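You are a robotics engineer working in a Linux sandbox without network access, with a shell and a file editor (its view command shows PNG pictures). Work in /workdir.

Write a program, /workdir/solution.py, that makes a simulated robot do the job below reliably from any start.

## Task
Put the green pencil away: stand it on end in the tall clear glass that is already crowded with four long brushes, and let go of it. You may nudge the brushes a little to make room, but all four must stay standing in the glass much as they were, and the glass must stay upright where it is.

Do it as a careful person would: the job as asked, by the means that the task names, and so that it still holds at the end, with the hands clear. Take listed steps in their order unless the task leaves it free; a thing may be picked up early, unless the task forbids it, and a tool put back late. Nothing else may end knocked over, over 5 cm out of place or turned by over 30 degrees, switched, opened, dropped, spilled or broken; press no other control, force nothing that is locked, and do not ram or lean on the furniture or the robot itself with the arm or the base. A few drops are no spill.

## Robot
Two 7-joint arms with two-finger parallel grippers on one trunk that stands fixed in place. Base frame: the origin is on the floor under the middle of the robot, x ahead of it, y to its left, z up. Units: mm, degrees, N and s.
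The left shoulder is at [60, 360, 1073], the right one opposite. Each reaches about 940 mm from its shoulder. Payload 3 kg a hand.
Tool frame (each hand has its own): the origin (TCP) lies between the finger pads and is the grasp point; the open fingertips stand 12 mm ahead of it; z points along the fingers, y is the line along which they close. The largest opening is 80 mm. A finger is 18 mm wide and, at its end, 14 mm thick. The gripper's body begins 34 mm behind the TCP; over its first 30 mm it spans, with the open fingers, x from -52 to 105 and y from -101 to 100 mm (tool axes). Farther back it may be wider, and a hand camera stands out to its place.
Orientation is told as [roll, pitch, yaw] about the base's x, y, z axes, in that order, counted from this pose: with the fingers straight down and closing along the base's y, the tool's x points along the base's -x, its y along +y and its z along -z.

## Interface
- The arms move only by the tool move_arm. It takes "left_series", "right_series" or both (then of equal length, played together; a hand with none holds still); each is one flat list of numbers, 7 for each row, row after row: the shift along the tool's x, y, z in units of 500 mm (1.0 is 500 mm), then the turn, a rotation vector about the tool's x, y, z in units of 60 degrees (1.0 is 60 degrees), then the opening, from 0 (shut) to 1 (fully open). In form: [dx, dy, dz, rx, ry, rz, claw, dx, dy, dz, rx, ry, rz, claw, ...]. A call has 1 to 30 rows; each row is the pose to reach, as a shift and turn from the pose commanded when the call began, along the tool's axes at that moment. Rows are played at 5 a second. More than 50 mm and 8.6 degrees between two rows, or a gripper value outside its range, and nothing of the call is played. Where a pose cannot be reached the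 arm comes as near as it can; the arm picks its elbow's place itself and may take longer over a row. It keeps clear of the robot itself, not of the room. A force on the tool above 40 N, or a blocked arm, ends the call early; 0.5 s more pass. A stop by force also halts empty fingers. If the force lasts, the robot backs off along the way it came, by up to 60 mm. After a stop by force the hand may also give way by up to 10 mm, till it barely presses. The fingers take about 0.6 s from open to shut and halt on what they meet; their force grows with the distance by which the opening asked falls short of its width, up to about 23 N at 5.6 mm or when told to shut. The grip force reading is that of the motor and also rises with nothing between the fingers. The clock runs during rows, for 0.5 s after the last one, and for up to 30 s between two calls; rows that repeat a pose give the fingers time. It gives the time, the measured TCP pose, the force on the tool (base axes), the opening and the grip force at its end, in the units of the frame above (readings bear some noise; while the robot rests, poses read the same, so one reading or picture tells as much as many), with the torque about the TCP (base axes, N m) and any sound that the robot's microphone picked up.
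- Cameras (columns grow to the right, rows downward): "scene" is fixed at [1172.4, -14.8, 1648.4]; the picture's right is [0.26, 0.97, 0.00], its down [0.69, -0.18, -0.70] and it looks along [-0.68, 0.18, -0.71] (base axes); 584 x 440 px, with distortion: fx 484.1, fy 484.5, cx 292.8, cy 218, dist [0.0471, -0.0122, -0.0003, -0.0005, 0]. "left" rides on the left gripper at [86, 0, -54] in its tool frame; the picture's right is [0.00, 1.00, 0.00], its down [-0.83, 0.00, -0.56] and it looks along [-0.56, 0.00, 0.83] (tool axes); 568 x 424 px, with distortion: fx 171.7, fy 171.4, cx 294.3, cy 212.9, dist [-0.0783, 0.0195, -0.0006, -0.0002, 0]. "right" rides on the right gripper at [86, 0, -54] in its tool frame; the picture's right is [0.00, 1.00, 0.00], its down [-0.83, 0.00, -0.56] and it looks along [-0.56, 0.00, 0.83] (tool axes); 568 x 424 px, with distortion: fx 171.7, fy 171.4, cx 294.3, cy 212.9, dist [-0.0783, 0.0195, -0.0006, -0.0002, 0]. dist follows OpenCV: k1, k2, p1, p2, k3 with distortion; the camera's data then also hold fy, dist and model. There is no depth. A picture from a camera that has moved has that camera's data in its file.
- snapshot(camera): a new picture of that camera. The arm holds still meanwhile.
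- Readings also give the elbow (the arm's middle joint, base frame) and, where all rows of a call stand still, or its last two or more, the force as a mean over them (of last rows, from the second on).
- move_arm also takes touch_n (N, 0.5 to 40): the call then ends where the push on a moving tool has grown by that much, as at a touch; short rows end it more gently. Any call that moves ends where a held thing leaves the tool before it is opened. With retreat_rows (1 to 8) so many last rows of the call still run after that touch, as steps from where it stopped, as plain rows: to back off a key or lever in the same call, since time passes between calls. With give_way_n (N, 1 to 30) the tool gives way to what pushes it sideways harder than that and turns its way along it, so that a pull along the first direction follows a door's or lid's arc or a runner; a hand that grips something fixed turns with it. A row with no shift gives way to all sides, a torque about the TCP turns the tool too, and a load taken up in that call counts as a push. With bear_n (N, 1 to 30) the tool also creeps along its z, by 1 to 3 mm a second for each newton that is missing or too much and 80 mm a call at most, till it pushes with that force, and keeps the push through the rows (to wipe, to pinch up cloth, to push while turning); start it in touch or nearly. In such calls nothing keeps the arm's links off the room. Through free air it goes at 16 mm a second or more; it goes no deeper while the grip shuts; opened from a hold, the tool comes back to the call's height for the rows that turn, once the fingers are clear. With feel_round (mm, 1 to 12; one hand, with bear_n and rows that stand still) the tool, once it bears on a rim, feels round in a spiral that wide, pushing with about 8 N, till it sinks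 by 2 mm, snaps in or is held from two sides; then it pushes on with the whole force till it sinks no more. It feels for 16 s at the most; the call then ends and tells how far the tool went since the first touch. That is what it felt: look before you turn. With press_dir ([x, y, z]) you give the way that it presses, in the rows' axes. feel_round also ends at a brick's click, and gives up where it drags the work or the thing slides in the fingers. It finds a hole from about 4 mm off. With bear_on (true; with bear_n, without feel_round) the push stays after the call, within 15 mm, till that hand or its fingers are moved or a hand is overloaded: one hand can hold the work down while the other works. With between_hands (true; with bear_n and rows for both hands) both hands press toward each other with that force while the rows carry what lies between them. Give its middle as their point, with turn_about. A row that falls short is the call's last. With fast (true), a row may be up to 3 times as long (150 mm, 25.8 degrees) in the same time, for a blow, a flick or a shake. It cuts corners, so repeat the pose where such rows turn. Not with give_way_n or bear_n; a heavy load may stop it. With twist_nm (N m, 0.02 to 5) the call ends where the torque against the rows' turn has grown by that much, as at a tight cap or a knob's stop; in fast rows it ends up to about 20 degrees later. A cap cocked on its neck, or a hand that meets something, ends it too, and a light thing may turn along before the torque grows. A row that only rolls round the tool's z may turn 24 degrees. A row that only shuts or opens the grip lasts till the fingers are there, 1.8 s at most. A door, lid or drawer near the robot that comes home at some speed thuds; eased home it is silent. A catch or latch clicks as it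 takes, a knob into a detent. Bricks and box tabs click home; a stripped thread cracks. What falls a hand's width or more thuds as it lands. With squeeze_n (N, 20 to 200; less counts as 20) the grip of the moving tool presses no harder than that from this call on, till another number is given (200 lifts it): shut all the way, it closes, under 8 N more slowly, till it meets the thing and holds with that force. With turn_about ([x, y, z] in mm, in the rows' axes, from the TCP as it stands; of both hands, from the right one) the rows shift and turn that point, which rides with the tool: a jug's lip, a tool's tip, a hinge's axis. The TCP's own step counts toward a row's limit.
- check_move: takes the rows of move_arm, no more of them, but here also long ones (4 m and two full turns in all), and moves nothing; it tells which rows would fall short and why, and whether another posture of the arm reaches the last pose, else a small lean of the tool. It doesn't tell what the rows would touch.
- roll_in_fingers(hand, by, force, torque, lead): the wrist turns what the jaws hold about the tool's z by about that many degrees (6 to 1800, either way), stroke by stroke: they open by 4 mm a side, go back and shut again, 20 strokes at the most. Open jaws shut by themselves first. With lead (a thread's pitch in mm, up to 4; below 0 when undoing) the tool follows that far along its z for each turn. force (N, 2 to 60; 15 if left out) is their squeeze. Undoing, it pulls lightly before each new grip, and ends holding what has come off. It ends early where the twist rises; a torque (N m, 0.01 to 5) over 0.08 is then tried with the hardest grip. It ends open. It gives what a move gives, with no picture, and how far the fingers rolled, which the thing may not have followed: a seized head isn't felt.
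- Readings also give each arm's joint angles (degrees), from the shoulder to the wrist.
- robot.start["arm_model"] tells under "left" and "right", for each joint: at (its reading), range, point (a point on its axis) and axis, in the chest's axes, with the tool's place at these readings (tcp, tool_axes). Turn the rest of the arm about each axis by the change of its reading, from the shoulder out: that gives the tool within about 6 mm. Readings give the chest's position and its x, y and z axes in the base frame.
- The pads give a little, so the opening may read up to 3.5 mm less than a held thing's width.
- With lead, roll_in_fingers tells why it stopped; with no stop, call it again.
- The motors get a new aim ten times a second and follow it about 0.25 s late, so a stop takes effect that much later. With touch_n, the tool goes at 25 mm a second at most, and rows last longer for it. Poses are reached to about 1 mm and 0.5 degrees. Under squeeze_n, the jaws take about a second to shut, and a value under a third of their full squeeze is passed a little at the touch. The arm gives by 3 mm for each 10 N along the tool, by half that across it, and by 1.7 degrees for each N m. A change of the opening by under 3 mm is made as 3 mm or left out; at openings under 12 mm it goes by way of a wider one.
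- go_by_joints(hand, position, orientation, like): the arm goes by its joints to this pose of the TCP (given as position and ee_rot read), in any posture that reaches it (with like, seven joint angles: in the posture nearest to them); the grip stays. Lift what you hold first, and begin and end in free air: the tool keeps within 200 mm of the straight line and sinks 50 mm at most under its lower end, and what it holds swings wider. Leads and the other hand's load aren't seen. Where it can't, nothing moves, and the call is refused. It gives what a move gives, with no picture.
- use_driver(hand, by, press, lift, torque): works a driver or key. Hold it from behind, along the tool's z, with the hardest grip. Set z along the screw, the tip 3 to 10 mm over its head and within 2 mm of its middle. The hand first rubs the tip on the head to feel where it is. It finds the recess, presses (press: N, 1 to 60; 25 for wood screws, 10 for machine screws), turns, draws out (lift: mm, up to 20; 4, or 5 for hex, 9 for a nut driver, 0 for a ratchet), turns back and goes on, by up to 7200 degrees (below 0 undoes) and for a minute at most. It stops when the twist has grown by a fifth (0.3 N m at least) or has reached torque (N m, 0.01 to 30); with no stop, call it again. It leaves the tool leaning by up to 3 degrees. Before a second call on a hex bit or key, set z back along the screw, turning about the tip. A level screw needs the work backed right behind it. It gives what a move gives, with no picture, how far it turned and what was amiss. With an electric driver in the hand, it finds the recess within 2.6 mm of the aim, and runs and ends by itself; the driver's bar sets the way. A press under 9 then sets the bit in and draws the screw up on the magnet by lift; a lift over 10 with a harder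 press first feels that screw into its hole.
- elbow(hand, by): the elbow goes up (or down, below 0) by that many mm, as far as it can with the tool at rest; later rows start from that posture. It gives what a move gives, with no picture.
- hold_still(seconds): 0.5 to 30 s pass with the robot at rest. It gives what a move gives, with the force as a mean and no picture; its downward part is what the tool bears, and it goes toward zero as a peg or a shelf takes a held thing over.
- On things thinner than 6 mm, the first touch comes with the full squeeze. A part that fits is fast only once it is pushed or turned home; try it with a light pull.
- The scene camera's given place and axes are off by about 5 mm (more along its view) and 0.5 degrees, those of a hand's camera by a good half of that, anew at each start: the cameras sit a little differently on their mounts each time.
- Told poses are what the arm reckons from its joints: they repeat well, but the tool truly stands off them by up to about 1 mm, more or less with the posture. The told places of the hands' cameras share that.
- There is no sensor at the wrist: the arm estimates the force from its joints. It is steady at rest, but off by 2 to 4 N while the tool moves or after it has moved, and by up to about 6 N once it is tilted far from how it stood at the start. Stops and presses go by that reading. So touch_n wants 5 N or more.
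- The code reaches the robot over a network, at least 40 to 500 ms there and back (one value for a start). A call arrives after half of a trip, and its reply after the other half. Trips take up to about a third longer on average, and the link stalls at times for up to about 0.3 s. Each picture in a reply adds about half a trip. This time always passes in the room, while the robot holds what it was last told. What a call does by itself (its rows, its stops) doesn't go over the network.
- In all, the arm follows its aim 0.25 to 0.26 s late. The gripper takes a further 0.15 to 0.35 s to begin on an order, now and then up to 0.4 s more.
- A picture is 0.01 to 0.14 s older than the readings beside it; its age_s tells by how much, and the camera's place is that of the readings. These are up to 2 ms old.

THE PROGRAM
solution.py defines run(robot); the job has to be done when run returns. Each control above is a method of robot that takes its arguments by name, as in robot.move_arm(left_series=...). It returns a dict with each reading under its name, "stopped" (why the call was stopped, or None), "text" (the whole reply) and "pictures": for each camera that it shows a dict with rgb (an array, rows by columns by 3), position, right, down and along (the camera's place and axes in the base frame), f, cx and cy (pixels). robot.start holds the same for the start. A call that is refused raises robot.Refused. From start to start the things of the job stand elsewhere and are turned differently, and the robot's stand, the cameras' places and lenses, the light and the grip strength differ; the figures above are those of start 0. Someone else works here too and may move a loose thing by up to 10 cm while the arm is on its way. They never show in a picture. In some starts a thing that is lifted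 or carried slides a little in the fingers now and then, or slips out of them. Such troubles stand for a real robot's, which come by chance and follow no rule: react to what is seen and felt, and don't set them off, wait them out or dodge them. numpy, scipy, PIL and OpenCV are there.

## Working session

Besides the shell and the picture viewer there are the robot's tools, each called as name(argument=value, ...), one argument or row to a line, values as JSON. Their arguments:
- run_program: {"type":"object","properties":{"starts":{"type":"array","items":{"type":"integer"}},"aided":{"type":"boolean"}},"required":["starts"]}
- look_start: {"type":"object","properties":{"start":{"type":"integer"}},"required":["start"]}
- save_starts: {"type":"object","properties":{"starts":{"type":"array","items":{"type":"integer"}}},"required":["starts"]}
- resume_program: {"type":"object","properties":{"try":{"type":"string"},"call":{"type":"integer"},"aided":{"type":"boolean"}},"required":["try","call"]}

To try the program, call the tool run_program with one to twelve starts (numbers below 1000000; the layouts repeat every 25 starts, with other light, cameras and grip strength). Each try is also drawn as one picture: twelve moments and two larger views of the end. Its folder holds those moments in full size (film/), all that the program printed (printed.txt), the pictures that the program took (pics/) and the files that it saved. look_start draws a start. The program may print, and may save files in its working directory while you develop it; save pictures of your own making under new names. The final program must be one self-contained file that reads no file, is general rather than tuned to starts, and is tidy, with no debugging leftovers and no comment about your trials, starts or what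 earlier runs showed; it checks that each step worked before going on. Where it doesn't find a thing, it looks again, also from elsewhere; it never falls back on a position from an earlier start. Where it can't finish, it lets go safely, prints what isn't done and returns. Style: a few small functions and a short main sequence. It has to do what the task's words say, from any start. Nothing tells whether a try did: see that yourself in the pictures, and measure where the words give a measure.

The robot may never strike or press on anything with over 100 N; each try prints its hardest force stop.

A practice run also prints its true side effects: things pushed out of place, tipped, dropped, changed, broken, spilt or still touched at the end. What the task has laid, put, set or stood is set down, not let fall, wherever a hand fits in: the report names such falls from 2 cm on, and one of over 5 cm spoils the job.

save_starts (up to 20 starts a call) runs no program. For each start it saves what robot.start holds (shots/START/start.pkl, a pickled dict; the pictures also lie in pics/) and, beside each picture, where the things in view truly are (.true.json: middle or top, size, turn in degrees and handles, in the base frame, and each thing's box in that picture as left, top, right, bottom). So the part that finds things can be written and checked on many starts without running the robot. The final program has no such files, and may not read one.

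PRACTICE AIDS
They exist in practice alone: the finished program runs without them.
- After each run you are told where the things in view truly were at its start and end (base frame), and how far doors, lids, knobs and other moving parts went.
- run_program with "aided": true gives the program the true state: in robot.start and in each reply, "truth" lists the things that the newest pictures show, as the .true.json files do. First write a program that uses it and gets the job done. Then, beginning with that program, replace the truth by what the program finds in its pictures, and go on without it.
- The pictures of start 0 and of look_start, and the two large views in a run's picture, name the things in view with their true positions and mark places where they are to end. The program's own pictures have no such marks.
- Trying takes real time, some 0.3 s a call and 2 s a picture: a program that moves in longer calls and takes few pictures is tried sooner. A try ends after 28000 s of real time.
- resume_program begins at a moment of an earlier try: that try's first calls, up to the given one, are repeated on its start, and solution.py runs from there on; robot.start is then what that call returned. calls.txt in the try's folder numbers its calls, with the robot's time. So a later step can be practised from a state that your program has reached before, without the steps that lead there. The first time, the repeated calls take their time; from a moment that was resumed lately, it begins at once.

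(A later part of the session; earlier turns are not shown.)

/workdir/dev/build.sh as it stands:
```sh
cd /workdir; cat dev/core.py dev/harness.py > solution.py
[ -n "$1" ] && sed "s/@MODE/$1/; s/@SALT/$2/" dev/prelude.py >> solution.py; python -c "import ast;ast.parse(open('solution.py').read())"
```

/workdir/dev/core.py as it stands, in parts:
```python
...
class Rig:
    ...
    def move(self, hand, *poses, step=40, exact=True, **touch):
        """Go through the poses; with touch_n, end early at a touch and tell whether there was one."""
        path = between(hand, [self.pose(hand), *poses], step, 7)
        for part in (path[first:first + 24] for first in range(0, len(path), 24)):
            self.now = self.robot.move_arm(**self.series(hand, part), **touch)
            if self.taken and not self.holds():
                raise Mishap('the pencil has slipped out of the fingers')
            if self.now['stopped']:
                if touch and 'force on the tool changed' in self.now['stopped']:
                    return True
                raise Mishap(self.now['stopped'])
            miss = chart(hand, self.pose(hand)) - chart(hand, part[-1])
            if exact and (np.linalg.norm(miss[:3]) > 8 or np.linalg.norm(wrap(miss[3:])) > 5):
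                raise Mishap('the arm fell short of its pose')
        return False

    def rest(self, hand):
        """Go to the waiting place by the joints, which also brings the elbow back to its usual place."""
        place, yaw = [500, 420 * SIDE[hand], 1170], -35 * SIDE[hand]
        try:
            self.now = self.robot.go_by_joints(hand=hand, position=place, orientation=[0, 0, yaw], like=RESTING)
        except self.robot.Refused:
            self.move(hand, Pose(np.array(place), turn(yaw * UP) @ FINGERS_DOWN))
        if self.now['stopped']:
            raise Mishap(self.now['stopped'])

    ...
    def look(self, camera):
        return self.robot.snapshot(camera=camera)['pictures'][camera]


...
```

run_program(
  starts=[300,301,302,303,304,305,306,307,308,309,310,311],
  aided=false,
)

```text
start 300: the program ran to its end; ended at 249 s after 100 calls; force stops 0; side effects: pencil on the floor; picture: runs/033_start300/film.png
truly, at the start (base frame, mm): pencil middle [631.0, -140.0, 804.0], turned -101.0 degrees; tall glass middle [641.0, 468.0, 875.0], turned -169.0 degrees; art brush middle [623.0, 458.0, 926.0], turned -151.0 degrees; art brush middle [631.0, 449.0, 926.0], turned -119.0 degrees; art brush middle [648.0, 447.0, 926.0], turned -71.0 degrees; art brush middle [657.0, 456.0, 924.0], turned -75.0 degrees
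truly, at the end (base frame, mm): pencil middle [388.0, -24.0, 4.0], turned -169.0 degrees; tall glass middle [641.0, 468.0, 875.0], turned -169.0 degrees; art brush middle [623.0, 458.0, 926.0], turned -151.0 degrees; art brush middle [631.0, 449.0, 926.0], turned -119.0 degrees; art brush middle [648.0, 447.0, 926.0], turned -71.0 degrees; art brush middle [657.0, 456.0, 924.0], turned -75.0 degrees
truly, parts that move: engraver emergency stop slides from 0 (shut) to 6 (open) mm: 0 at the start, 0 to 0 on the way, 0 at the end; engraver park button slides from 0 (shut) to 3 (open) mm: -0 at the start, -0 to -0 on the way, -0 at the end; engraver hood turns from 0 (shut) to 135 (open) degrees: -0 at the start, -0 to -0 on the way, -0 at the end; engraver start button slides from 0 (shut) to 3 (open) mm: -0 at the start, -0 to -0 on the way, -0 at the end
Trying again: the pencil has slipped out of the fingers
Trying again: the pencil does not hang in the fingers as it should
Trying again: the pencil has slipped out of the fingers
Not done: the pencil was found neither on the bench nor in the glass.

start 301: the program ran to its end; ended at 177 s after 65 calls; force stops 0; side effects: none; picture: runs/033_start301/film.png
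truly, at the start (base frame, mm): pencil middle [801.0, -37.0, 804.0], turned 116.0 degrees; tall glass middle [737.0, 202.0, 875.0], turned -31.0 degrees; art brush middle [757.0, 197.0, 926.0], turned -13.0 degrees; art brush middle [758.0, 209.0, 926.0], turned 18.0 degrees; art brush middle [746.0, 222.0, 926.0], turned 66.0 degrees; art brush middle [733.0, 221.0, 924.0], turned 63.0 degrees
truly, at the end (base frame, mm): pencil middle [740.0, 182.0, 900.0], turned 112.0 degrees; tall glass middle [737.0, 202.0, 875.0], turned -31.0 degrees; art brush middle [757.0, 197.0, 926.0], turned -13.0 degrees; art brush middle [758.0, 209.0, 926.0], turned 18.0 degrees; art brush middle [746.0, 222.0, 926.0], turned 66.0 degrees; art brush middle [733.0, 221.0, 924.0], turned 63.0 degrees
Trying again: something is in the way of the hand
Done: the pencil stands in the glass, and the brushes are as they were.

start 302: the program ran to its end; ended at 375 s after 146 calls; force stops 0; side effects: none; picture: runs/033_start302/film.png
truly, at the start (base frame, mm): pencil middle [811.0, -169.0, 804.0], turned -84.0 degrees; tall glass middle [770.0, 231.0, 875.0], turned -22.0 degrees; art brush middle [791.0, 229.0, 926.0], turned -3.0 degrees; art brush middle [789.0, 241.0, 926.0], turned 28.0 degrees; art brush middle [775.0, 252.0, 926.0], turned 76.0 degrees; art brush middle [763.0, 249.0, 924.0], turned 73.0 degrees; eraser middle [729.0, -300.0, 806.0], turned -90.0 degrees
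truly, at the end (base frame, mm): pencil middle [768.0, 211.0, 900.0], turned 76.0 degrees; tall glass middle [770.0, 231.0, 875.0], turned -22.0 degrees; art brush middle [791.0, 229.0, 926.0], turned -3.0 degrees; art brush middle [789.0, 241.0, 926.0], turned 28.0 degrees; art brush middle [775.0, 252.0, 926.0], turned 76.0 degrees; art brush middle [763.0, 249.0, 924.0], turned 73.0 degrees; eraser middle [729.0, -300.0, 806.0], turned -90.0 degrees
truly, parts that move: engraver emergency stop slides from 0 (shut) to 6 (open) mm: 0 at the start, 0 to 0 on the way, 0 at the end
Trying again: the pencil has slipped out of the fingers
Trying again: the pencil has slipped out of the fingers
Done: the pencil stands in the glass, and the brushes are as they were.

start 303: the program ran to its end; ended at 245 s after 91 calls; force stops 0; side effects: none; picture: runs/033_start303/film.png
truly, at the start (base frame, mm): pencil middle [758.0, -169.0, 804.0], turned -56.0 degrees; tall glass middle [758.0, 225.0, 875.0], turned -80.0 degrees; art brush middle [768.0, 206.0, 926.0], turned -62.0 degrees; art brush middle [777.0, 214.0, 926.0], turned -30.0 degrees; art brush middle [779.0, 232.0, 926.0], turned 18.0 degrees; art brush middle [770.0, 241.0, 924.0], turned 14.0 degrees
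truly, at the end (base frame, mm): pencil middle [742.0, 212.0, 900.0], turned 30.0 degrees; tall glass middle [758.0, 225.0, 875.0], turned -80.0 degrees; art brush middle [768.0, 206.0, 926.0], turned -62.0 degrees; art brush middle [777.0, 214.0, 926.0], turned -30.0 degrees; art brush middle [779.0, 232.0, 926.0], turned 17.0 degrees; art brush middle [770.0, 241.0, 924.0], turned 14.0 degrees
truly, parts that move: engraver emergency stop slides from 0 (shut) to 6 (open) mm: 0 at the start, 0 to 0 on the way, 0 at the end
Trying again: the pencil has slipped out of the fingers
Trying again: the fingers did not shut on the pencil
Done: the pencil stands in the glass, and the brushes are as they were.

start 304: the program ran to its end; ended at 364 s after 141 calls; force stops 0; side effects: pencil on the floor; pencil was dropped, not set down; picture: runs/033_start304/film.png
truly, at the start (base frame, mm): pencil middle [766.0, -39.0, 804.0], turned -124.0 degrees; tall glass middle [772.0, 92.0, 875.0], turned 114.0 degrees; art brush middle [758.0, 107.0, 926.0], turned 133.0 degrees; art brush middle [751.0, 98.0, 926.0], turned 164.0 degrees; art brush middle [753.0, 80.0, 926.0], turned -148.0 degrees; art brush middle [764.0, 73.0, 924.0], turned -151.0 degrees
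truly, at the end (base frame, mm): pencil middle [171.0, 175.0, 4.0], turned 129.0 degrees; tall glass middle [772.0, 92.0, 875.0], turned 114.0 degrees; art brush middle [758.0, 107.0, 926.0], turned 133.0 degrees; art brush middle [751.0, 98.0, 926.0], turned 164.0 degrees; art brush middle [753.0, 80.0, 926.0], turned -148.0 degrees; art brush middle [764.0, 73.0, 924.0], turned -151.0 degrees
truly, parts that move: engraver emergency stop slides from 0 (shut) to 6 (open) mm: 0 at the start, 0 to 0 on the way, 0 at the end; engraver hood turns from 0 (shut) to 135 (open) degrees: -0 at the start, -0 to -0 on the way, -0 at the end
Trying again: the pencil has slipped out of the fingers
Trying again: the pencil has slipped out of the fingers
Not done: the pencil was found neither on the bench nor in the glass.

start 305: the program ran to its end; ended at 177 s after 70 calls; force stops 0; side effects: none; picture: runs/033_start305/film.png
truly, at the start (base frame, mm): pencil middle [698.0, 35.0, 804.0], turned 155.0 degrees; tall glass middle [762.0, -93.0, 875.0], turned 46.0 degrees; art brush middle [771.0, -74.0, 926.0], turned 64.0 degrees; art brush middle [760.0, -72.0, 926.0], turned 96.0 degrees; art brush middle [744.0, -80.0, 926.0], turned 144.0 degrees; art brush middle [742.0, -93.0, 924.0], turned 140.0 degrees
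truly, at the end (base frame, mm): pencil middle [768.0, -111.0, 900.0], turned 110.0 degrees; tall glass middle [762.0, -93.0, 875.0], turned 46.0 degrees; art brush middle [771.0, -74.0, 926.0], turned 64.0 degrees; art brush middle [760.0, -71.0, 926.0], turned 96.0 degrees; art brush middle [744.0, -80.0, 926.0], turned 144.0 degrees; art brush middle [742.0, -93.0, 924.0], turned 140.0 degrees
Trying again: the pencil has slipped out of the fingers
Done: the pencil stands in the glass, and the brushes are as they were.

start 306: the program ran to its end; ended at 208 s after 72 calls; force stops 0; side effects: none; picture: runs/033_start306/film.png
truly, at the start (base frame, mm): pencil middle [780.0, -80.0, 804.0], turned -141.0 degrees; tall glass middle [784.0, 171.0, 875.0], turned -89.0 degrees; art brush middle [791.0, 151.0, 926.0], turned -71.0 degrees; art brush middle [801.0, 157.0, 926.0], turned -40.0 degrees; art brush middle [806.0, 174.0, 926.0], turned 8.0 degrees; art brush middle [798.0, 185.0, 924.0], turned 5.0 degrees; eraser middle [800.0, -206.0, 806.0], turned -90.0 degrees
truly, at the end (base frame, mm): pencil middle [768.0, 162.0, 900.0], turned 34.0 degrees; tall glass middle [784.0, 171.0, 875.0], turned -89.0 degrees; art brush middle [791.0, 151.0, 926.0], turned -71.0 degrees; art brush middle [801.0, 157.0, 926.0], turned -40.0 degrees; art brush middle [806.0, 174.0, 926.0], turned 8.0 degrees; art brush middle [798.0, 185.0, 924.0], turned 5.0 degrees
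truly, parts that move: engraver emergency stop slides from 0 (shut) to 6 (open) mm: 0 at the start, 0 to 0 on the way, 0 at the end
Done: the pencil stands in the glass, and the brushes are as they were.

start 307: the program ran to its end; ended at 674 s after 245 calls; force stops 0; side effects: none; picture: runs/033_start307/film.png
truly, at the start (base frame, mm): pencil middle [779.0, 29.0, 804.0], turned -61.0 degrees; tall glass middle [859.0, 238.0, 875.0], turned -94.0 degrees; art brush middle [864.0, 218.0, 926.0], turned -76.0 degrees; art brush middle [875.0, 223.0, 926.0], turned -44.0 degrees; art brush middle [881.0, 240.0, 926.0], turned 4.0 degrees; art brush middle [874.0, 251.0, 924.0], turned 1.0 degrees
truly, at the end (base frame, mm): pencil middle [844.0, 225.0, 900.0], turned 56.0 degrees; tall glass middle [859.0, 238.0, 875.0], turned -94.0 degrees; art brush middle [864.0, 218.0, 926.0], turned -75.0 degrees; art brush middle [875.0, 223.0, 926.0], turned -44.0 degrees; art brush middle [881.0, 240.0, 926.0], turned 4.0 degrees; art brush middle [874.0, 251.0, 924.0], turned 1.0 degrees
truly, parts that move: engraver emergency stop slides from 0 (shut) to 6 (open) mm: 0 at the start, 0 to 0 on the way, 0 at the end; engraver hood turns from 0 (shut) to 135 (open) degrees: -0 at the start, -0 to -0 on the way, -0 at the end
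Trying again: the pencil has slipped out of the fingers
Trying again: the pencil has slipped out of the fingers
Trying again: the fingers did not shut on the pencil
Trying again: the pencil has slipped out of the fingers
Trying again: the pencil has slipped out of the fingers
Trying again: the pencil has slipped out of the fingers
Trying again: the pencil has slipped out of the fingers
Trying again: the pencil has slipped out of the fingers
Trying again: the pencil has slipped out of the fingers
Done: the pencil stands in the glass, and the brushes are as they were.

start 308: the program ran to its end; ended at 200 s after 71 calls; force stops 0; side effects: none; picture: runs/033_start308/film.png
truly, at the start (base frame, mm): pencil middle [668.0, -166.0, 804.0], turned 131.0 degrees; tall glass middle [810.0, 282.0, 875.0], turned 36.0 degrees; art brush middle [822.0, 299.0, 926.0], turned 54.0 degrees; art brush middle [811.0, 303.0, 926.0], turned 86.0 degrees; art brush middle [795.0, 298.0, 926.0], turned 134.0 degrees; art brush middle [790.0, 286.0, 924.0], turned 131.0 degrees
truly, at the end (base frame, mm): pencil middle [825.0, 290.0, 899.0], turned -121.0 degrees; tall glass middle [810.0, 282.0, 875.0], turned 36.0 degrees; art brush middle [821.0, 300.0, 926.0], turned 62.0 degrees; art brush middle [812.0, 303.0, 926.0], turned 86.0 degrees; art brush middle [795.0, 298.0, 926.0], turned 133.0 degrees; art brush middle [791.0, 286.0, 924.0], turned 130.0 degrees
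truly, parts that move: engraver emergency stop slides from 0 (shut) to 6 (open) mm: 0 at the start, 0 to 0 on the way, 0 at the end; engraver hood turns from 0 (shut) to 135 (open) degrees: -0 at the start, -0 to -0 on the way, -0 at the end; engraver park button slides from 0 (shut) to 3 (open) mm: -0 at the start, -0 to -0 on the way, -0 at the end; right work clamp turns from 0 (shut) to 90 (open) degrees: 90 at the start, 90 to 90 on the way, 90 at the end
Done: the pencil stands in the glass, and the brushes are as they were.

start 309: the program ran to its end; ended at 265 s after 117 calls; force stops 0; side effects: none; picture: runs/033_start309/film.png
truly, at the start (base frame, mm): pencil middle [791.0, -58.0, 804.0], turned -89.0 degrees; tall glass middle [707.0, -29.0, 875.0], turned 51.0 degrees; art brush middle [715.0, -10.0, 926.0], turned 69.0 degrees; art brush middle [703.0, -8.0, 926.0], turned 100.0 degrees; art brush middle [688.0, -18.0, 926.0], turned 148.0 degrees; art brush middle [687.0, -30.0, 924.0], turned 145.0 degrees
truly, at the end (base frame, mm): pencil middle [711.0, -45.0, 899.0], turned 104.0 degrees; tall glass middle [707.0, -29.0, 875.0], turned 51.0 degrees; art brush middle [715.0, -10.0, 926.0], turned 69.0 degrees; art brush middle [703.0, -8.0, 926.0], turned 100.0 degrees; art brush middle [688.0, -18.0, 926.0], turned 148.0 degrees; art brush middle [687.0, -30.0, 924.0], turned 145.0 degrees
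truly, parts that move: engraver emergency stop slides from 0 (shut) to 6 (open) mm: 0 at the start, 0 to 0 on the way, 0 at the end
Trying again: the fingers did not shut on the pencil
Done: the pencil stands in the glass, and the brushes are as they were.

start 310: the program ran to its end; ended at 187 s after 73 calls; force stops 0; side effects: none; picture: runs/033_start310/film.png
truly, at the start (base frame, mm): pencil middle [745.0, -168.0, 804.0], turned 118.0 degrees; tall glass middle [808.0, 255.0, 875.0], turned -105.0 degrees; art brush middle [809.0, 234.0, 926.0], turned -87.0 degrees; art brush middle [820.0, 237.0, 926.0], turned -56.0 degrees; art brush middle [830.0, 252.0, 926.0], turned -8.0 degrees; art brush middle [826.0, 264.0, 924.0], turned -11.0 degrees
truly, at the end (base frame, mm): pencil middle [795.0, 241.0, 900.0], turned 70.0 degrees; tall glass middle [808.0, 255.0, 875.0], turned -105.0 degrees; art brush middle [809.0, 234.0, 926.0], turned -87.0 degrees; art brush middle [820.0, 237.0, 926.0], turned -56.0 degrees; art brush middle [830.0, 252.0, 926.0], turned -8.0 degrees; art brush middle [826.0, 264.0, 924.0], turned -11.0 degrees
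truly, parts that move: engraver emergency stop slides from 0 (shut) to 6 (open) mm: 0 at the start, 0 to 0 on the way, 0 at the end
Done: the pencil stands in the glass, and the brushes are as they were.

start 311: the program ran to its end; ended at 112 s after 43 calls; force stops 0; side effects: none; picture: runs/033_start311/film.png
truly, at the start (base frame, mm): pencil middle [774.0, -62.0, 804.0], turned 50.0 degrees; tall glass middle [697.0, 195.0, 875.0], turned -106.0 degrees; art brush middle [698.0, 174.0, 926.0], turned -88.0 degrees; art brush middle [709.0, 177.0, 926.0], turned -56.0 degrees; art brush middle [719.0, 192.0, 926.0], turned -8.0 degrees; art brush middle [715.0, 204.0, 924.0], turned -11.0 degrees
truly, at the end (base frame, mm): pencil middle [679.0, 189.0, 900.0], turned 6.0 degrees; tall glass middle [697.0, 195.0, 875.0], turned -106.0 degrees; art brush middle [698.0, 174.0, 926.0], turned -88.0 degrees; art brush middle [709.0, 177.0, 926.0], turned -56.0 degrees; art brush middle [719.0, 192.0, 926.0], turned -8.0 degrees; art brush middle [715.0, 204.0, 924.0], turned -12.0 degrees
Done: the pencil stands in the glass, and the brushes are as they were.
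```

View /workdir/runs/033_start300/film.png

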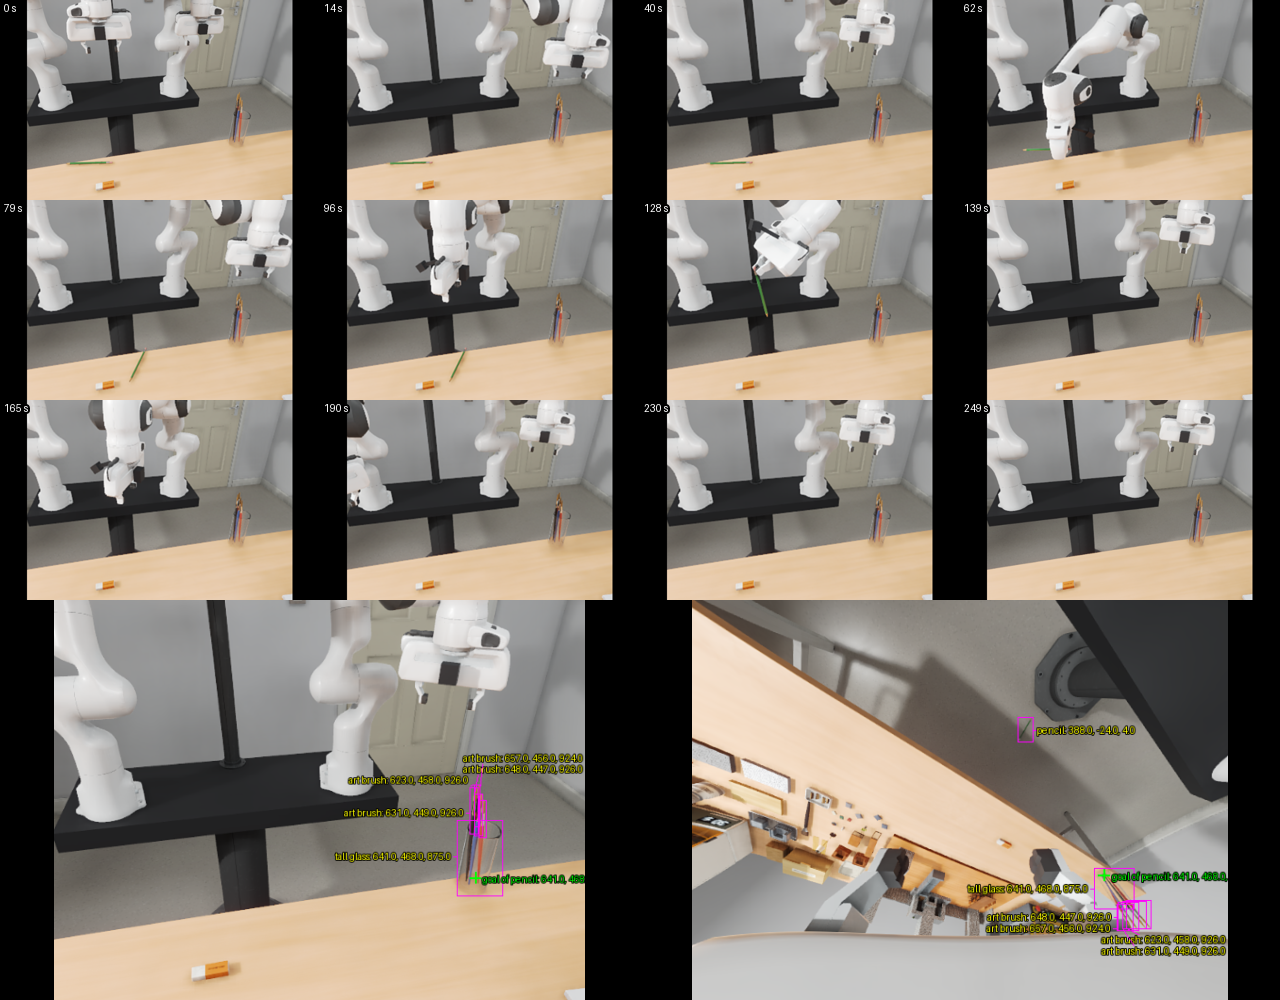

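View /workdir/runs/033_start304/film.png

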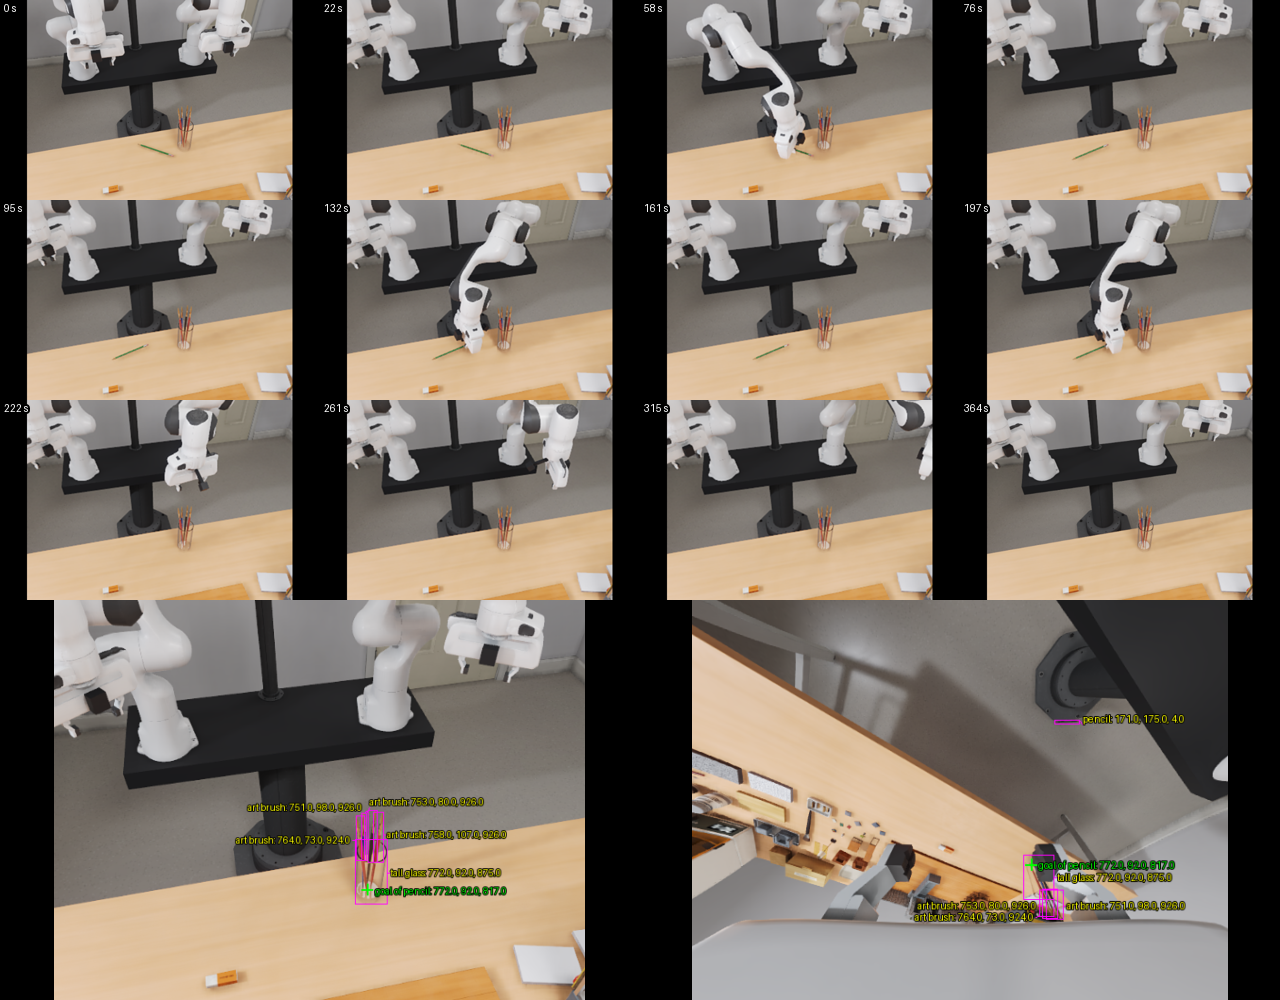

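```bash
cd /workdir && for s in 300 304; do grep -v check_move runs/033_start$s/calls.txt | sed 's/ s / /; s/move_arm/m/; s/snapshot/S/; s/go_by_joints/J/' | tr '\n' ';'; echo; echo; done; cat dev/slips.py dev/drop.py | head -80; sh dev/build.sh
```

```text
1 1.8 J;2 4.3 J;3 4.4 S;4 9.1 m;5 9.2 S;6 13.5 m;7 13.6 S;8 17.9 m;9 17.9 S;10 22.2 J;11 26.0 m;12 26.1 S;13 30.3 m;14 30.4 S;15 34.6 m;16 34.9 S;17 39.5 J;19 43.4 m;20 56.0 m;21 58.2 m;22 60.4 m;23 62.0 m;24 67.2 m;25 70.3 J;26 70.4 S;27 75.0 m;28 75.1 S;29 79.3 m;30 79.4 S;31 83.6 m;32 83.7 S;33 87.5 m;34 87.6 S;35 91.8 m;36 91.9 S;37 96.2 m;38 96.3 S;39 101.7 J;41 105.0 m;42 117.5 m;43 119.8 m;44 121.8 m;45 123.3 m;46 128.1 m;47 130.4 m;48 130.5 S;49 131.7 m;50 133.5 J;52 136.1 m;53 139.0 J;54 139.1 S;55 143.8 m;56 143.9 S;57 148.1 m;58 148.2 S;59 152.4 m;60 152.5 S;61 156.8 m;62 156.9 S;63 161.2 m;64 161.2 S;65 165.5 m;66 165.6 S;67 168.9 m;68 168.9 S;69 173.2 m;70 173.3 S;71 177.5 m;72 177.6 S;73 182.2 J;74 186.1 m;75 186.2 S;76 190.4 m;77 190.5 S;78 194.8 m;79 194.8 S;80 199.4 J;81 204.2 m;82 204.3 S;83 208.6 m;84 208.7 S;85 212.9 m;86 213.0 S;87 216.7 m;88 216.7 S;89 221.0 m;90 221.1 S;91 225.4 m;92 225.5 S;93 230.4 J;94 235.1 m;95 235.2 S;96 239.5 m;97 239.5 S;98 243.8 m;99 243.8 S;100 248.8 J;

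1 2.0 J;2 4.2 J;3 4.4 S;4 8.2 m;5 8.4 S;6 13.0 m;7 13.2 S;8 17.6 m;9 17.8 S;10 22.1 J;11 25.9 m;12 26.1 S;13 30.5 m;14 30.7 S;15 35.1 m;16 35.3 S;17 40.0 J;21 44.9 m;22 57.6 m;23 60.0 m;24 62.2 m;25 63.3 m;26 65.8 m;27 68.2 m;28 70.4 m;29 72.8 m;30 75.6 J;31 75.8 S;32 80.4 m;33 80.6 S;34 85.7 m;35 85.9 S;36 90.4 m;37 90.6 S;38 94.9 J;39 98.9 m;40 99.1 S;41 103.5 m;42 103.7 S;43 108.1 m;44 108.3 S;45 113.2 J;47 118.2 m;48 131.8 m;49 134.3 m;50 136.4 m;51 138.2 m;52 140.3 m;53 143.2 J;54 143.4 S;55 147.4 m;56 147.6 S;57 152.0 m;58 152.2 S;59 156.6 m;60 156.8 S;61 161.2 J;62 165.1 m;63 165.3 S;64 169.7 m;65 169.9 S;66 174.4 m;67 174.6 S;68 179.7 J;70 184.0 m;71 196.9 m;72 199.5 m;73 201.7 m;74 203.4 m;75 205.6 m;76 208.5 J;77 208.7 S;78 212.7 m;79 212.9 S;80 217.3 m;81 217.4 S;82 221.9 m;83 222.1 S;84 224.9 m;85 225.1 S;86 230.3 m;87 230.5 S;88 234.9 m;89 235.1 S;90 238.2 m;91 238.4 S;92 242.8 m;93 243.1 S;94 247.5 m;95 247.7 S;96 251.1 m;97 251.3 S;98 255.7 m;99 255.9 S;100 260.4 m;101 260.6 S;102 264.1 m;103 264.3 S;104 268.7 m;105 268.9 S;106 273.3 m;107 273.5 S;108 279.1 J;109 283.2 m;110 283.4 S;111 287.8 m;112 288.0 S;113 292.4 m;114 292.7 S;115 297.3 J;116 301.6 m;117 301.8 S;118 306.3 m;119 306.4 S;120 310.9 m;121 311.2 S;122 315.4 m;123 315.6 S;124 320.1 m;125 320.3 S;126 324.6 m;127 324.9 S;128 330.1 J;129 333.8 m;130 334.0 S;131 338.5 m;132 338.7 S;133 343.1 m;134 343.3 S;135 348.9 m;136 349.1 S;137 353.7 m;138 353.9 S;139 358.4 m;140 358.6 S;141 364.3 J;

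import glob,re,sys,numpy as np
for f in sorted(sum((glob.glob(f'runs/{p}_*/trace.txt') for p in sys.argv[1:]),[])):
    L=open(f).read().splitlines()
    for i,l in enumerate(L):
        if 'left the tool' in l:
            m=re.match(r'(\w+) (left|right) \[([^\]]*)\]',l)
            if not m: continue
            p=np.array(m[3].split(),float)
            plan=[x for x in L[:i] if x.startswith('choose_plan')][-1].split()
            nxt=[x for x in L[i:] if x.startswith('find_pencil')]
            q=re.match(r'find_pencil \[([^\]]*)\] (-?\d+)',nxt[0]) if nxt else None
            print(f.split('/')[1],m[1],m[2],'slant',plan[4],'way',plan[plan.index('way')+1],p.round().astype(int), 'end',(np.array(q[1].split(),float).round().astype(int).tolist(),q[2]) if q else (nxt[0][:30] if nxt else None))
import mujoco, numpy as np
from scipy.spatial.transform import Rotation as R
hexv=' '.join(f'{.0042*np.cos(a):.5f} {.0042*np.sin(a):.5f} {z}' for z in (-.07,.086) for a in np.arange(6)*np.pi/3)+' 0 0 -.086'
def model(mu): return mujoco.MjModel.from_xml_string(f'''<mujoco><option timestep="0.001"/><asset><mesh name="p" vertex="{hexv}"/></asset><worldbody><geom type="plane" size="2 2 .1" friction="{mu}"/>
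<body><freejoint/><geom type="mesh" mesh="p" mass=".005" friction="{mu}" solref=".005 1"/></body></worldbody></mujoco>''')
rng=np.random.default_rng(0)
for mu in (.4,.9):
  m=model(mu)
  for h in (1000,1220):
    out=''
    for lean in (0,5,15,30,45,60,90):
        E=[]
        for k in range(25):
            d=mujoco.MjData(m); r=R.from_euler('y',lean,degrees=True)*R.from_rotvec(rng.normal(0,1.5,3),degrees=True)*R.from_euler('z',rng.uniform(0,360),degrees=True)
            d.qpos[:3]=np.array([0,0,(h-800)/1000])+r.apply([0,0,-.072]); d.qpos[3:]=np.roll(r.as_quat(),1); d.qvel[:2]=rng.normal(0,.06,2)
            mujoco.mj_step(m,d,2000); E.append(d.qpos[:2]*1000)
        E=np.array(E); out+=f' | {lean}: {E[:,0].mean():.0f}±{E[:,0].std():.0f},±{E[:,1].std():.0f}'
    print(mu,h,out)
```

run_program(
  starts=[300,304],
  aided=true,
)

```text
start 300: the program ran to its end; ended at 118 s after 44 calls; force stops 0; side effects: none; picture: runs/034_start300/film.png
truly, at the start (base frame, mm): pencil middle [631.0, -140.0, 804.0], turned -101.0 degrees; tall glass middle [641.0, 468.0, 875.0], turned -169.0 degrees; art brush middle [623.0, 458.0, 926.0], turned -151.0 degrees; art brush middle [631.0, 449.0, 926.0], turned -119.0 degrees; art brush middle [648.0, 447.0, 926.0], turned -71.0 degrees; art brush middle [657.0, 456.0, 924.0], turned -75.0 degrees
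truly, at the end (base frame, mm): pencil middle [640.0, 484.0, 899.0], turned -105.0 degrees; tall glass middle [641.0, 468.0, 875.0], turned -169.0 degrees; art brush middle [623.0, 458.0, 926.0], turned -151.0 degrees; art brush middle [631.0, 449.0, 926.0], turned -119.0 degrees; art brush middle [648.0, 447.0, 926.0], turned -71.0 degrees; art brush middle [657.0, 456.0, 924.0], turned -75.0 degrees
truly, parts that move: engraver emergency stop slides from 0 (shut) to 6 (open) mm: 0 at the start, 0 to 0 on the way, 0 at the end
find_pencil [ 631.5 -140.8] -101 err 0.7 0.6 -0.0 [2.3s]
choose_plan DIRECT left slant 0 at [645. -70.] n5 to [636. 492.] way -108 checks 1 [0.6s]
see_sag 10.291089559535136 inhand [ 2.7  0.1 18.5] sag 14.6 [0.1s]
Done: the pencil stands in the glass, and the brushes are as they were.

start 304: the program ran to its end; ended at 399 s after 167 calls; force stops 0; side effects: none; picture: runs/034_start304/film.png
truly, at the start (base frame, mm): pencil middle [766.0, -39.0, 804.0], turned -124.0 degrees; tall glass middle [772.0, 92.0, 875.0], turned 114.0 degrees; art brush middle [758.0, 107.0, 926.0], turned 133.0 degrees; art brush middle [751.0, 98.0, 926.0], turned 164.0 degrees; art brush middle [753.0, 80.0, 926.0], turned -148.0 degrees; art brush middle [764.0, 73.0, 924.0], turned -151.0 degrees
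truly, at the end (base frame, mm): pencil middle [783.0, 103.0, 899.0], turned -144.0 degrees; tall glass middle [772.0, 92.0, 875.0], turned 114.0 degrees; art brush middle [758.0, 107.0, 926.0], turned 133.0 degrees; art brush middle [751.0, 98.0, 926.0], turned 164.0 degrees; art brush middle [753.0, 80.0, 926.0], turned -148.0 degrees; art brush middle [764.0, 73.0, 924.0], turned -151.0 degrees
truly, parts that move: engraver emergency stop slides from 0 (shut) to 6 (open) mm: 0 at the start, 0 to 0 on the way, 0 at the end
find_pencil [765.9 -39.5] -124 err 0.4 0.2 0.3 [2.3s]
choose_plan RELAY right slant 12 at [766. -39.] n3 to [ 750. -150.] way 105 checks 3 [1.5s]
Trying again: the pencil has slipped out of the fingers
find_pencil [ 751.9 -149.9] -75 err 0.1 0.9 -0.3 [2.2s]
choose_plan DIRECT left slant 10 at [734. -80.] n6 to [794. 115.] way -97 checks 1 [0.5s]
Trying again: the fingers did not shut on the pencil
find_pencil [ 806.8 -143.2] -75 err 0.1 -0.2 0.2 [2.3s]
choose_plan RELAY right slant -20 at [ 807. -143.] n3 to [ 825. -100.] way -15 checks 13 [4.1s]
Trying again: the pencil has slipped out of the fingers
find_pencil [ 807.3 -141.5] -74 err 0.3 -0.8 0.0 [2.3s]
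choose_plan RELAY right slant -20 at [ 807. -142.] n3 to [ 825. -100.] way -15 checks 12 [3.4s]
find_pencil [ 822.8 -103.1] -15 err -0.4 -3.3 0.2 [2.3s]
choose_plan DIRECT left slant 10 at [753. -85.] n6 to [794. 115.] way -97 checks 1 [0.5s]
see_sag 4.407593248454261 inhand [ 0.6 -0.1  5.2] sag 4.0 [0.1s]
Done: the pencil stands in the glass, and the brushes are as they were.
```

```bash
cd /workdir && for s in 300 304; do echo == $s; grep -v "^  check\|^views_around\|^find_glass" runs/034_start$s/trace.txt | cut -c1-215 | sed 's/| left_pos.*//' | head -48; done
```

```text
== 300
rest left [ 500.3  420.2 1170.2] [  0 -21  -7 126  -2  75 -40] dt 1.8  t: 1.8 
rest right [ 499.4 -419.7 1170. ] [  0 -21  -7 126  -3  75 -40] dt 2.5  t: 4.3 
rest left [ 500.1  419.7 1169.7] [  0 -21  -6 126  -3  75 -41] dt 4.6  t: 22.4 
find_pencil [ 631.5 -140.8] -101 err 0.7 0.6 -0.0 [2.3s]
rest right [ 499.9 -420.1 1169.9] [ -1 -21  -6 126  -2  75 -40] dt 5.2  t: 40.0 
choose_plan DIRECT left slant 0 at [645. -70.] n5 to [636. 492.] way -108 checks 1 [0.6s]
reach_down left [ 634.   -59.9 1131.6] err [0.8 1.4 1.6] [ 26  32  15  66  -8  84 -61] F [-0.7, 0.2, -1.7] open 28.0 t 44.8  
reach_down left [645.4 -70.7 829. ] err [ 0.2 -0.5 -1. ] [ 27  50  13  81 -12  51 -58] F [0.3, 0.5, -0.8] open 28.0 t 58.2  
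lower left [646.3 -70.4 812.4] err [ 1.1 -0.2  8.4] [ 27  51  12  80 -13  50 -58] F [-1.1, -0.4, -1.0] open 27.6 t 60.6  stopped in row 9 (left hand): the force on the tool changed by as much as was asked; the comma
grip 0 6.4 F [-0.8, -0.3, -1.2] [646.3 -70.4 812.4]
carry_out left [644.1 -69.7 881.2] err [-1.1  0.5 -0.8] [ 26  44  14  82 -12  55 -58] F [-0.8, 0.1, -2.0] open 6.4 t 64.1  inhand [ 2.5 -0.1 13.2] sag 10.6 
stand_in_glass left [ 714.7    0.1 1220.7] err [-0.3  0.1  0.7] [ 19  17   4  89  55  49 100] F [-1.9, -1.1, -3.6] open 6.4 t 71.5  inhand [ 2.8  0.  18.3] sag 14.5 
check_hang right [ 529.9 -205.1 1210.2] err [ 0.2 -0.2 -0.5] [ 24 -29 -10 140  43  38 -69] F [1.3, -3.2, 0.9] open 80.0 t 73.7  inhand [-73.1 -18.3 245.5] sag 53.9 
see_sag 10.291089559535136 inhand [ 2.7  0.1 18.5] sag 14.6 [0.1s]
rest right [ 499.5 -420.3 1170.2] [  0 -21  -7 126  -2  75 -40] dt 2.1  inhand [-349.8  239.6   16.6] sag -3.0 t: 75.8 
stand_in_glass left [ 633.6  491.4 1135.9] err [-2.2 -0.2 -0.1] [-25  41 -10  67  65 134  52] F [-0.8, -0.5, -1.1] open 6.4 t 80.6  inhand [ 2.2  0.2 18.8] sag 14.7 
stand_in_glass left [635.  491.4 984.5] err [-0.8 -0.2 -0.5] [-24  51 -10  70  58 127  39] F [-1.6, -0.3, -1.4] open 6.4 t 87.3  inhand [ 1.5 -0.7 19.3] sag 14.8 
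lower left [636.4 491.3 973.1] err [ 0.6 -0.3 10.1] [-24  53  -9  69  58 127  38] F [-2.4, 1.3, -0.6] open 6.4 t 89.2  inhand [ 1.9 -0.1 18.4] sag 14.3 stopped in row 7 (left hand): the force on the tool changed by 
grip 15 15.2 F [-2.6, 1.2, -1.3] [636.3 491.3 973.1]
stand_in_glass left [ 635.6  491.4 1010.1] err [-0.2 -0.2 -0.9] [-24  49  -9  70  58 127  41] F [-1.2, 0.4, -1.9] open 15.2 t 92.6  
stand_in_glass left [ 635.1  491.7 1220.5] err [-0.7  0.1  0.5] [-29  40  -4  59  70 138  65] F [-1.5, -0.8, -1.1] open 15.2 t 94.6  
rest left [ 500.2  420.1 1170.4] [ -1 -21  -6 126  -2  75 -41] dt 3.2  t: 97.8 
rest left [ 499.8  420.  1169.9] [  0 -21  -6 126  -2  75 -41] dt 6.4  t: 117.7 
== 304
rest left [ 499.9  420.  1170.1] [  0 -21  -6 126  -2  75 -41] dt 2.0  t: 2.0 
rest right [ 500.1 -420.1 1169.8] [  2 -21  -8 126  -3  75 -40] dt 2.2  t: 4.2 
rest left [ 499.7  420.5 1169.6] [  0 -21  -7 126  -2  75 -40] dt 4.8  t: 22.4 
find_pencil [765.9 -39.5] -124 err 0.4 0.2 0.3 [2.3s]
rest right [ 499.8 -420.2 1169.7] [  0 -21  -7 126  -2  75 -40] dt 5.3  t: 40.6 
choose_plan RELAY right slant 12 at [766. -39.] n3 to [ 750. -150.] way 105 checks 3 [1.5s]
reach_down right [ 746.2  -54.7 1127.9] err [-2.5  0.9 -2.1] [ 17  32   8  67   2  71 -34] F [0.1, -0.3, -0.4] open 28.3 t 45.9  
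reach_down right [766.4 -38.7 831.3] err [ 0.5  0.8 -0.3] [ 18  54   8  75   1  42 -35] F [-2.8, 0.3, -0.9] open 28.3 t 58.6  
lower right [766.7 -38.5 814. ] err [0.8 1.  8.4] [ 18  55   8  75   1  40 -35] F [-2.0, 0.5, 0.8] open 28.3 t 61.0  stopped in row 9 (right hand): the force on the tool changed by as much as was asked; the commande
grip 0 6.1 F [-1.8, 0.4, 0.5] [766.7 -38.5 814. ]
carry_out right [765.7 -40.1 843.3] err [-0.2 -0.6 -0.3] [ 18  52   8  77   1  42 -35] F [-0.5, 0.5, -1.8] open 5.3 t 64.4  inhand [1.5 0.1 1.4] sag 5.8 
lay_down right [ 750.4 -150.   831.9] err [0.4 0.  0.3] [ -1  50  20  83  -4  50 -90] F [-0.1, -0.9, -0.7] open 5.3 t 66.9  inhand [1.1 0.6 1.1] sag 4.6 
lower right [ 750.3 -149.7  821.6] err [ 0.3  0.3 16. ] [ -1  51  20  83  -4  49 -90] F [-1.9, -1.1, 0.9] open 0.0 t 68.2  inhand [ 2.1 -0.6  7.7] sag 1.5 stopped in row 4 (right hand): the held thing left the tool;
rise right [ 754.6 -164.4 1129.3] err [ 0.6 -0.6 -0.7] [ -2  35  24  62  -1  84 -88] F [-0.8, 0.8, -1.1] open 0.0 t 70.5  
rest right [ 499.6 -420.5 1169.7] [  0 -21  -7 126  -2  75 -41] dt 2.6  t: 73.1 
find_pencil [ 751.9 -149.9] -75 err 0.1 0.9 -0.3 [2.2s]
rest left [ 499.7  420.1 1170.2] [  1 -21  -7 126  -3  75 -41] dt 6.0  t: 105.6 
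choose_plan DIRECT left slant 10 at [734. -80.] n6 to [794. 115.] way -97 checks 1 [0.5s]
reach_down left [ 690.4  -40.3 1130. ] err [2.  1.3 0. ] [ 23  34  12  64   1  75 -43] F [1.1, 0.3, 0.5] open 28.1 t 110.0  
reach_down left [734.1 -80.2 830.9] err [ 0.5  0.  -0.5] [ 26  63  10  58  -2  53 -44] F [-1.4, 0.5, -0.5] open 28.1 t 122.9  
lower left [733.6 -80.  812.7] err [-0.   0.2  7.3] [ 26  65  10  57  -3  52 -44] F [0.0, -1.2, 2.0] open 28.1 t 125.3  stopped in row 9 (left hand): the force on the tool changed by as much as was asked; the comman
grip 0 0.0 F [0.4, -0.1, 0.9] [733.5 -79.9 812.8]
grip 28 27.9 F [0.5, -0.1, 1.0] [733.6 -79.8 812.9]
rise left [ 705.6  -52.5 1129.4] err [ 0.8 -0.4 -0.6] [ 24  40  12  55  -2  79 -42] F [2.0, -1.1, -0.3] open 27.9 t 131.8  
rest left [ 499.5  420.7 1170.2] [ -1 -21  -6 126  -2  75 -41] dt 3.1  t: 134.9 
rest left [ 499.3  420.3 1170. ] [  0 -21  -7 126  -2  75 -40] dt 4.7  t: 152.9 
find_pencil [ 806.8 -143.2] -75 err 0.1 -0.2 0.2 [2.3s]
rest right [ 500.1 -419.7 1170.4] [  0 -21  -7 126  -2  75 -41] dt 5.3  t: 171.4 
choose_plan RELAY right slant -20 at [ 807. -143.] n3 to [ 825. -100.] way -15 checks 13 [4.1s]
reach_down right [ 733.9 -141.9 1129.7] err [-0.1 -0.3 -0.3] [ 18  32   8  66 -24  87 -78] F [-2.2, -0.6, 0.3] open 27.6 t 181.2  
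reach_down right [ 807.6 -144.6  831.5] err [ 0.8 -1.4 -0.9] [ 18  63   5  55 -27  66 -73] F [-1.2, 1.4, 0.5] open 27.6 t 194.4  
lower right [ 807.8 -143.6  814.6] err [ 1.  -0.4  8.2] [ 18  65   5  54 -27  65 -73] F [-1.3, -0.2, 1.1] open 27.6 t 196.8  stopped in row 8 (right hand): the force on the tool changed by as much as was asked; the 
grip 0 5.3 F [-1.6, -0.8, 0.8] [ 807.4 -143.5  814.6]
carry_out right [ 807.  -143.5  844.4] err [ 0.2 -0.3  0. ] [ 18  62   5  56 -26  67 -74] F [-0.6, 0.4, 0.5] open 5.3 t 200.2  inhand [-0.4 -0.1 -0.1] sag -2.2 
lay_down right [ 810.4 -134.8  843.7] err [-14.6 -34.8  11.3] [ 16  61   7  58 -28  63 -83] F [-1.2, -0.2, 1.2] open 0.0 t 201.2  inhand [-4.7  4.4 29.4] sag 8.1 stopped in row 2 (right hand): the held thing left th
rise right [ 763.5 -127.3 1130. ] err [ 0.  -0.2  0. ] [ 18  39  10  55 -24  87 -90] F [-0.2, 0.8, -0.1] open 0.0 t 203.5  
rest right [ 500.1 -420.4 1169.6] [  0 -21  -7 126  -2  75 -40] dt 2.9  t: 206.4 
rest left [ 499.9  420.6 1170.2] [  0 -21  -6 126  -3  75 -40] dt 4.7  t: 224.4 
find_pencil [ 807.3 -141.5] -74 err 0.3 -0.8 0.0 [2.3s]
rest right [ 499.5 -419.8 1169.8] [  0 -21  -6 126  -3  75 -40] dt 5.3  t: 243.0 
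choose_plan RELAY right slant -20 at [ 807. -142.] n3 to [ 825. -100.] way -15 checks 12 [3.4s]
reach_down right [ 734.4 -139.6 1131.1] err [0.3 0.6 1.1] [ 18  32   8  65 -24  87 -79] F [-1.9, 0.3, 1.2] open 27.9 t 252.1  
reach_down right [ 807.2 -142.5  832.2] err [-0.1 -1.  -0.2] [ 18  63   5  56 -27  66 -74] F [-0.6, -0.2, 1.1] open 27.9 t 265.3  
lower right [ 807.5 -141.7  814.7] err [ 0.2 -0.2  8.3] [ 18  65   5  54 -27  65 -74] F [-2.7, 0.1, 1.7] open 27.7 t 267.6  stopped in row 8 (right hand): the force on the tool changed by as much as was asked; the c
grip 0 5.3 F [-2.6, 0.2, 1.4] [ 807.5 -141.7  814.7]
carry_out right [ 807.8 -141.5  844.2] err [ 0.5  0.  -0.2] [ 18  62   5  56 -27  66 -74] F [-2.6, 0.2, 0.0] open 5.3 t 270.8  inhand [-0.7 -0.3  0.6] sag -2.5 
lay_down right [ 824.5 -100.2  832.8] err [-0.5 -0.2  0.4] [  10   59   16   68  -36   41 -123] F [-0.8, 0.1, 0.5] open 5.3 t 273.5  inhand [-1.   0.   1.2] sag -2.5 
lower right [825.1 -99.3 815.4] err [0.1 0.7 9. ] [  10   61   15   67  -37   41 -124] F [-1.0, -1.3, -0.3] open 5.3 t 275.9  inhand [-0.5 -0.3  0.9] sag -0.8 stopped in row 8 (right hand): the force on the tool cha
```

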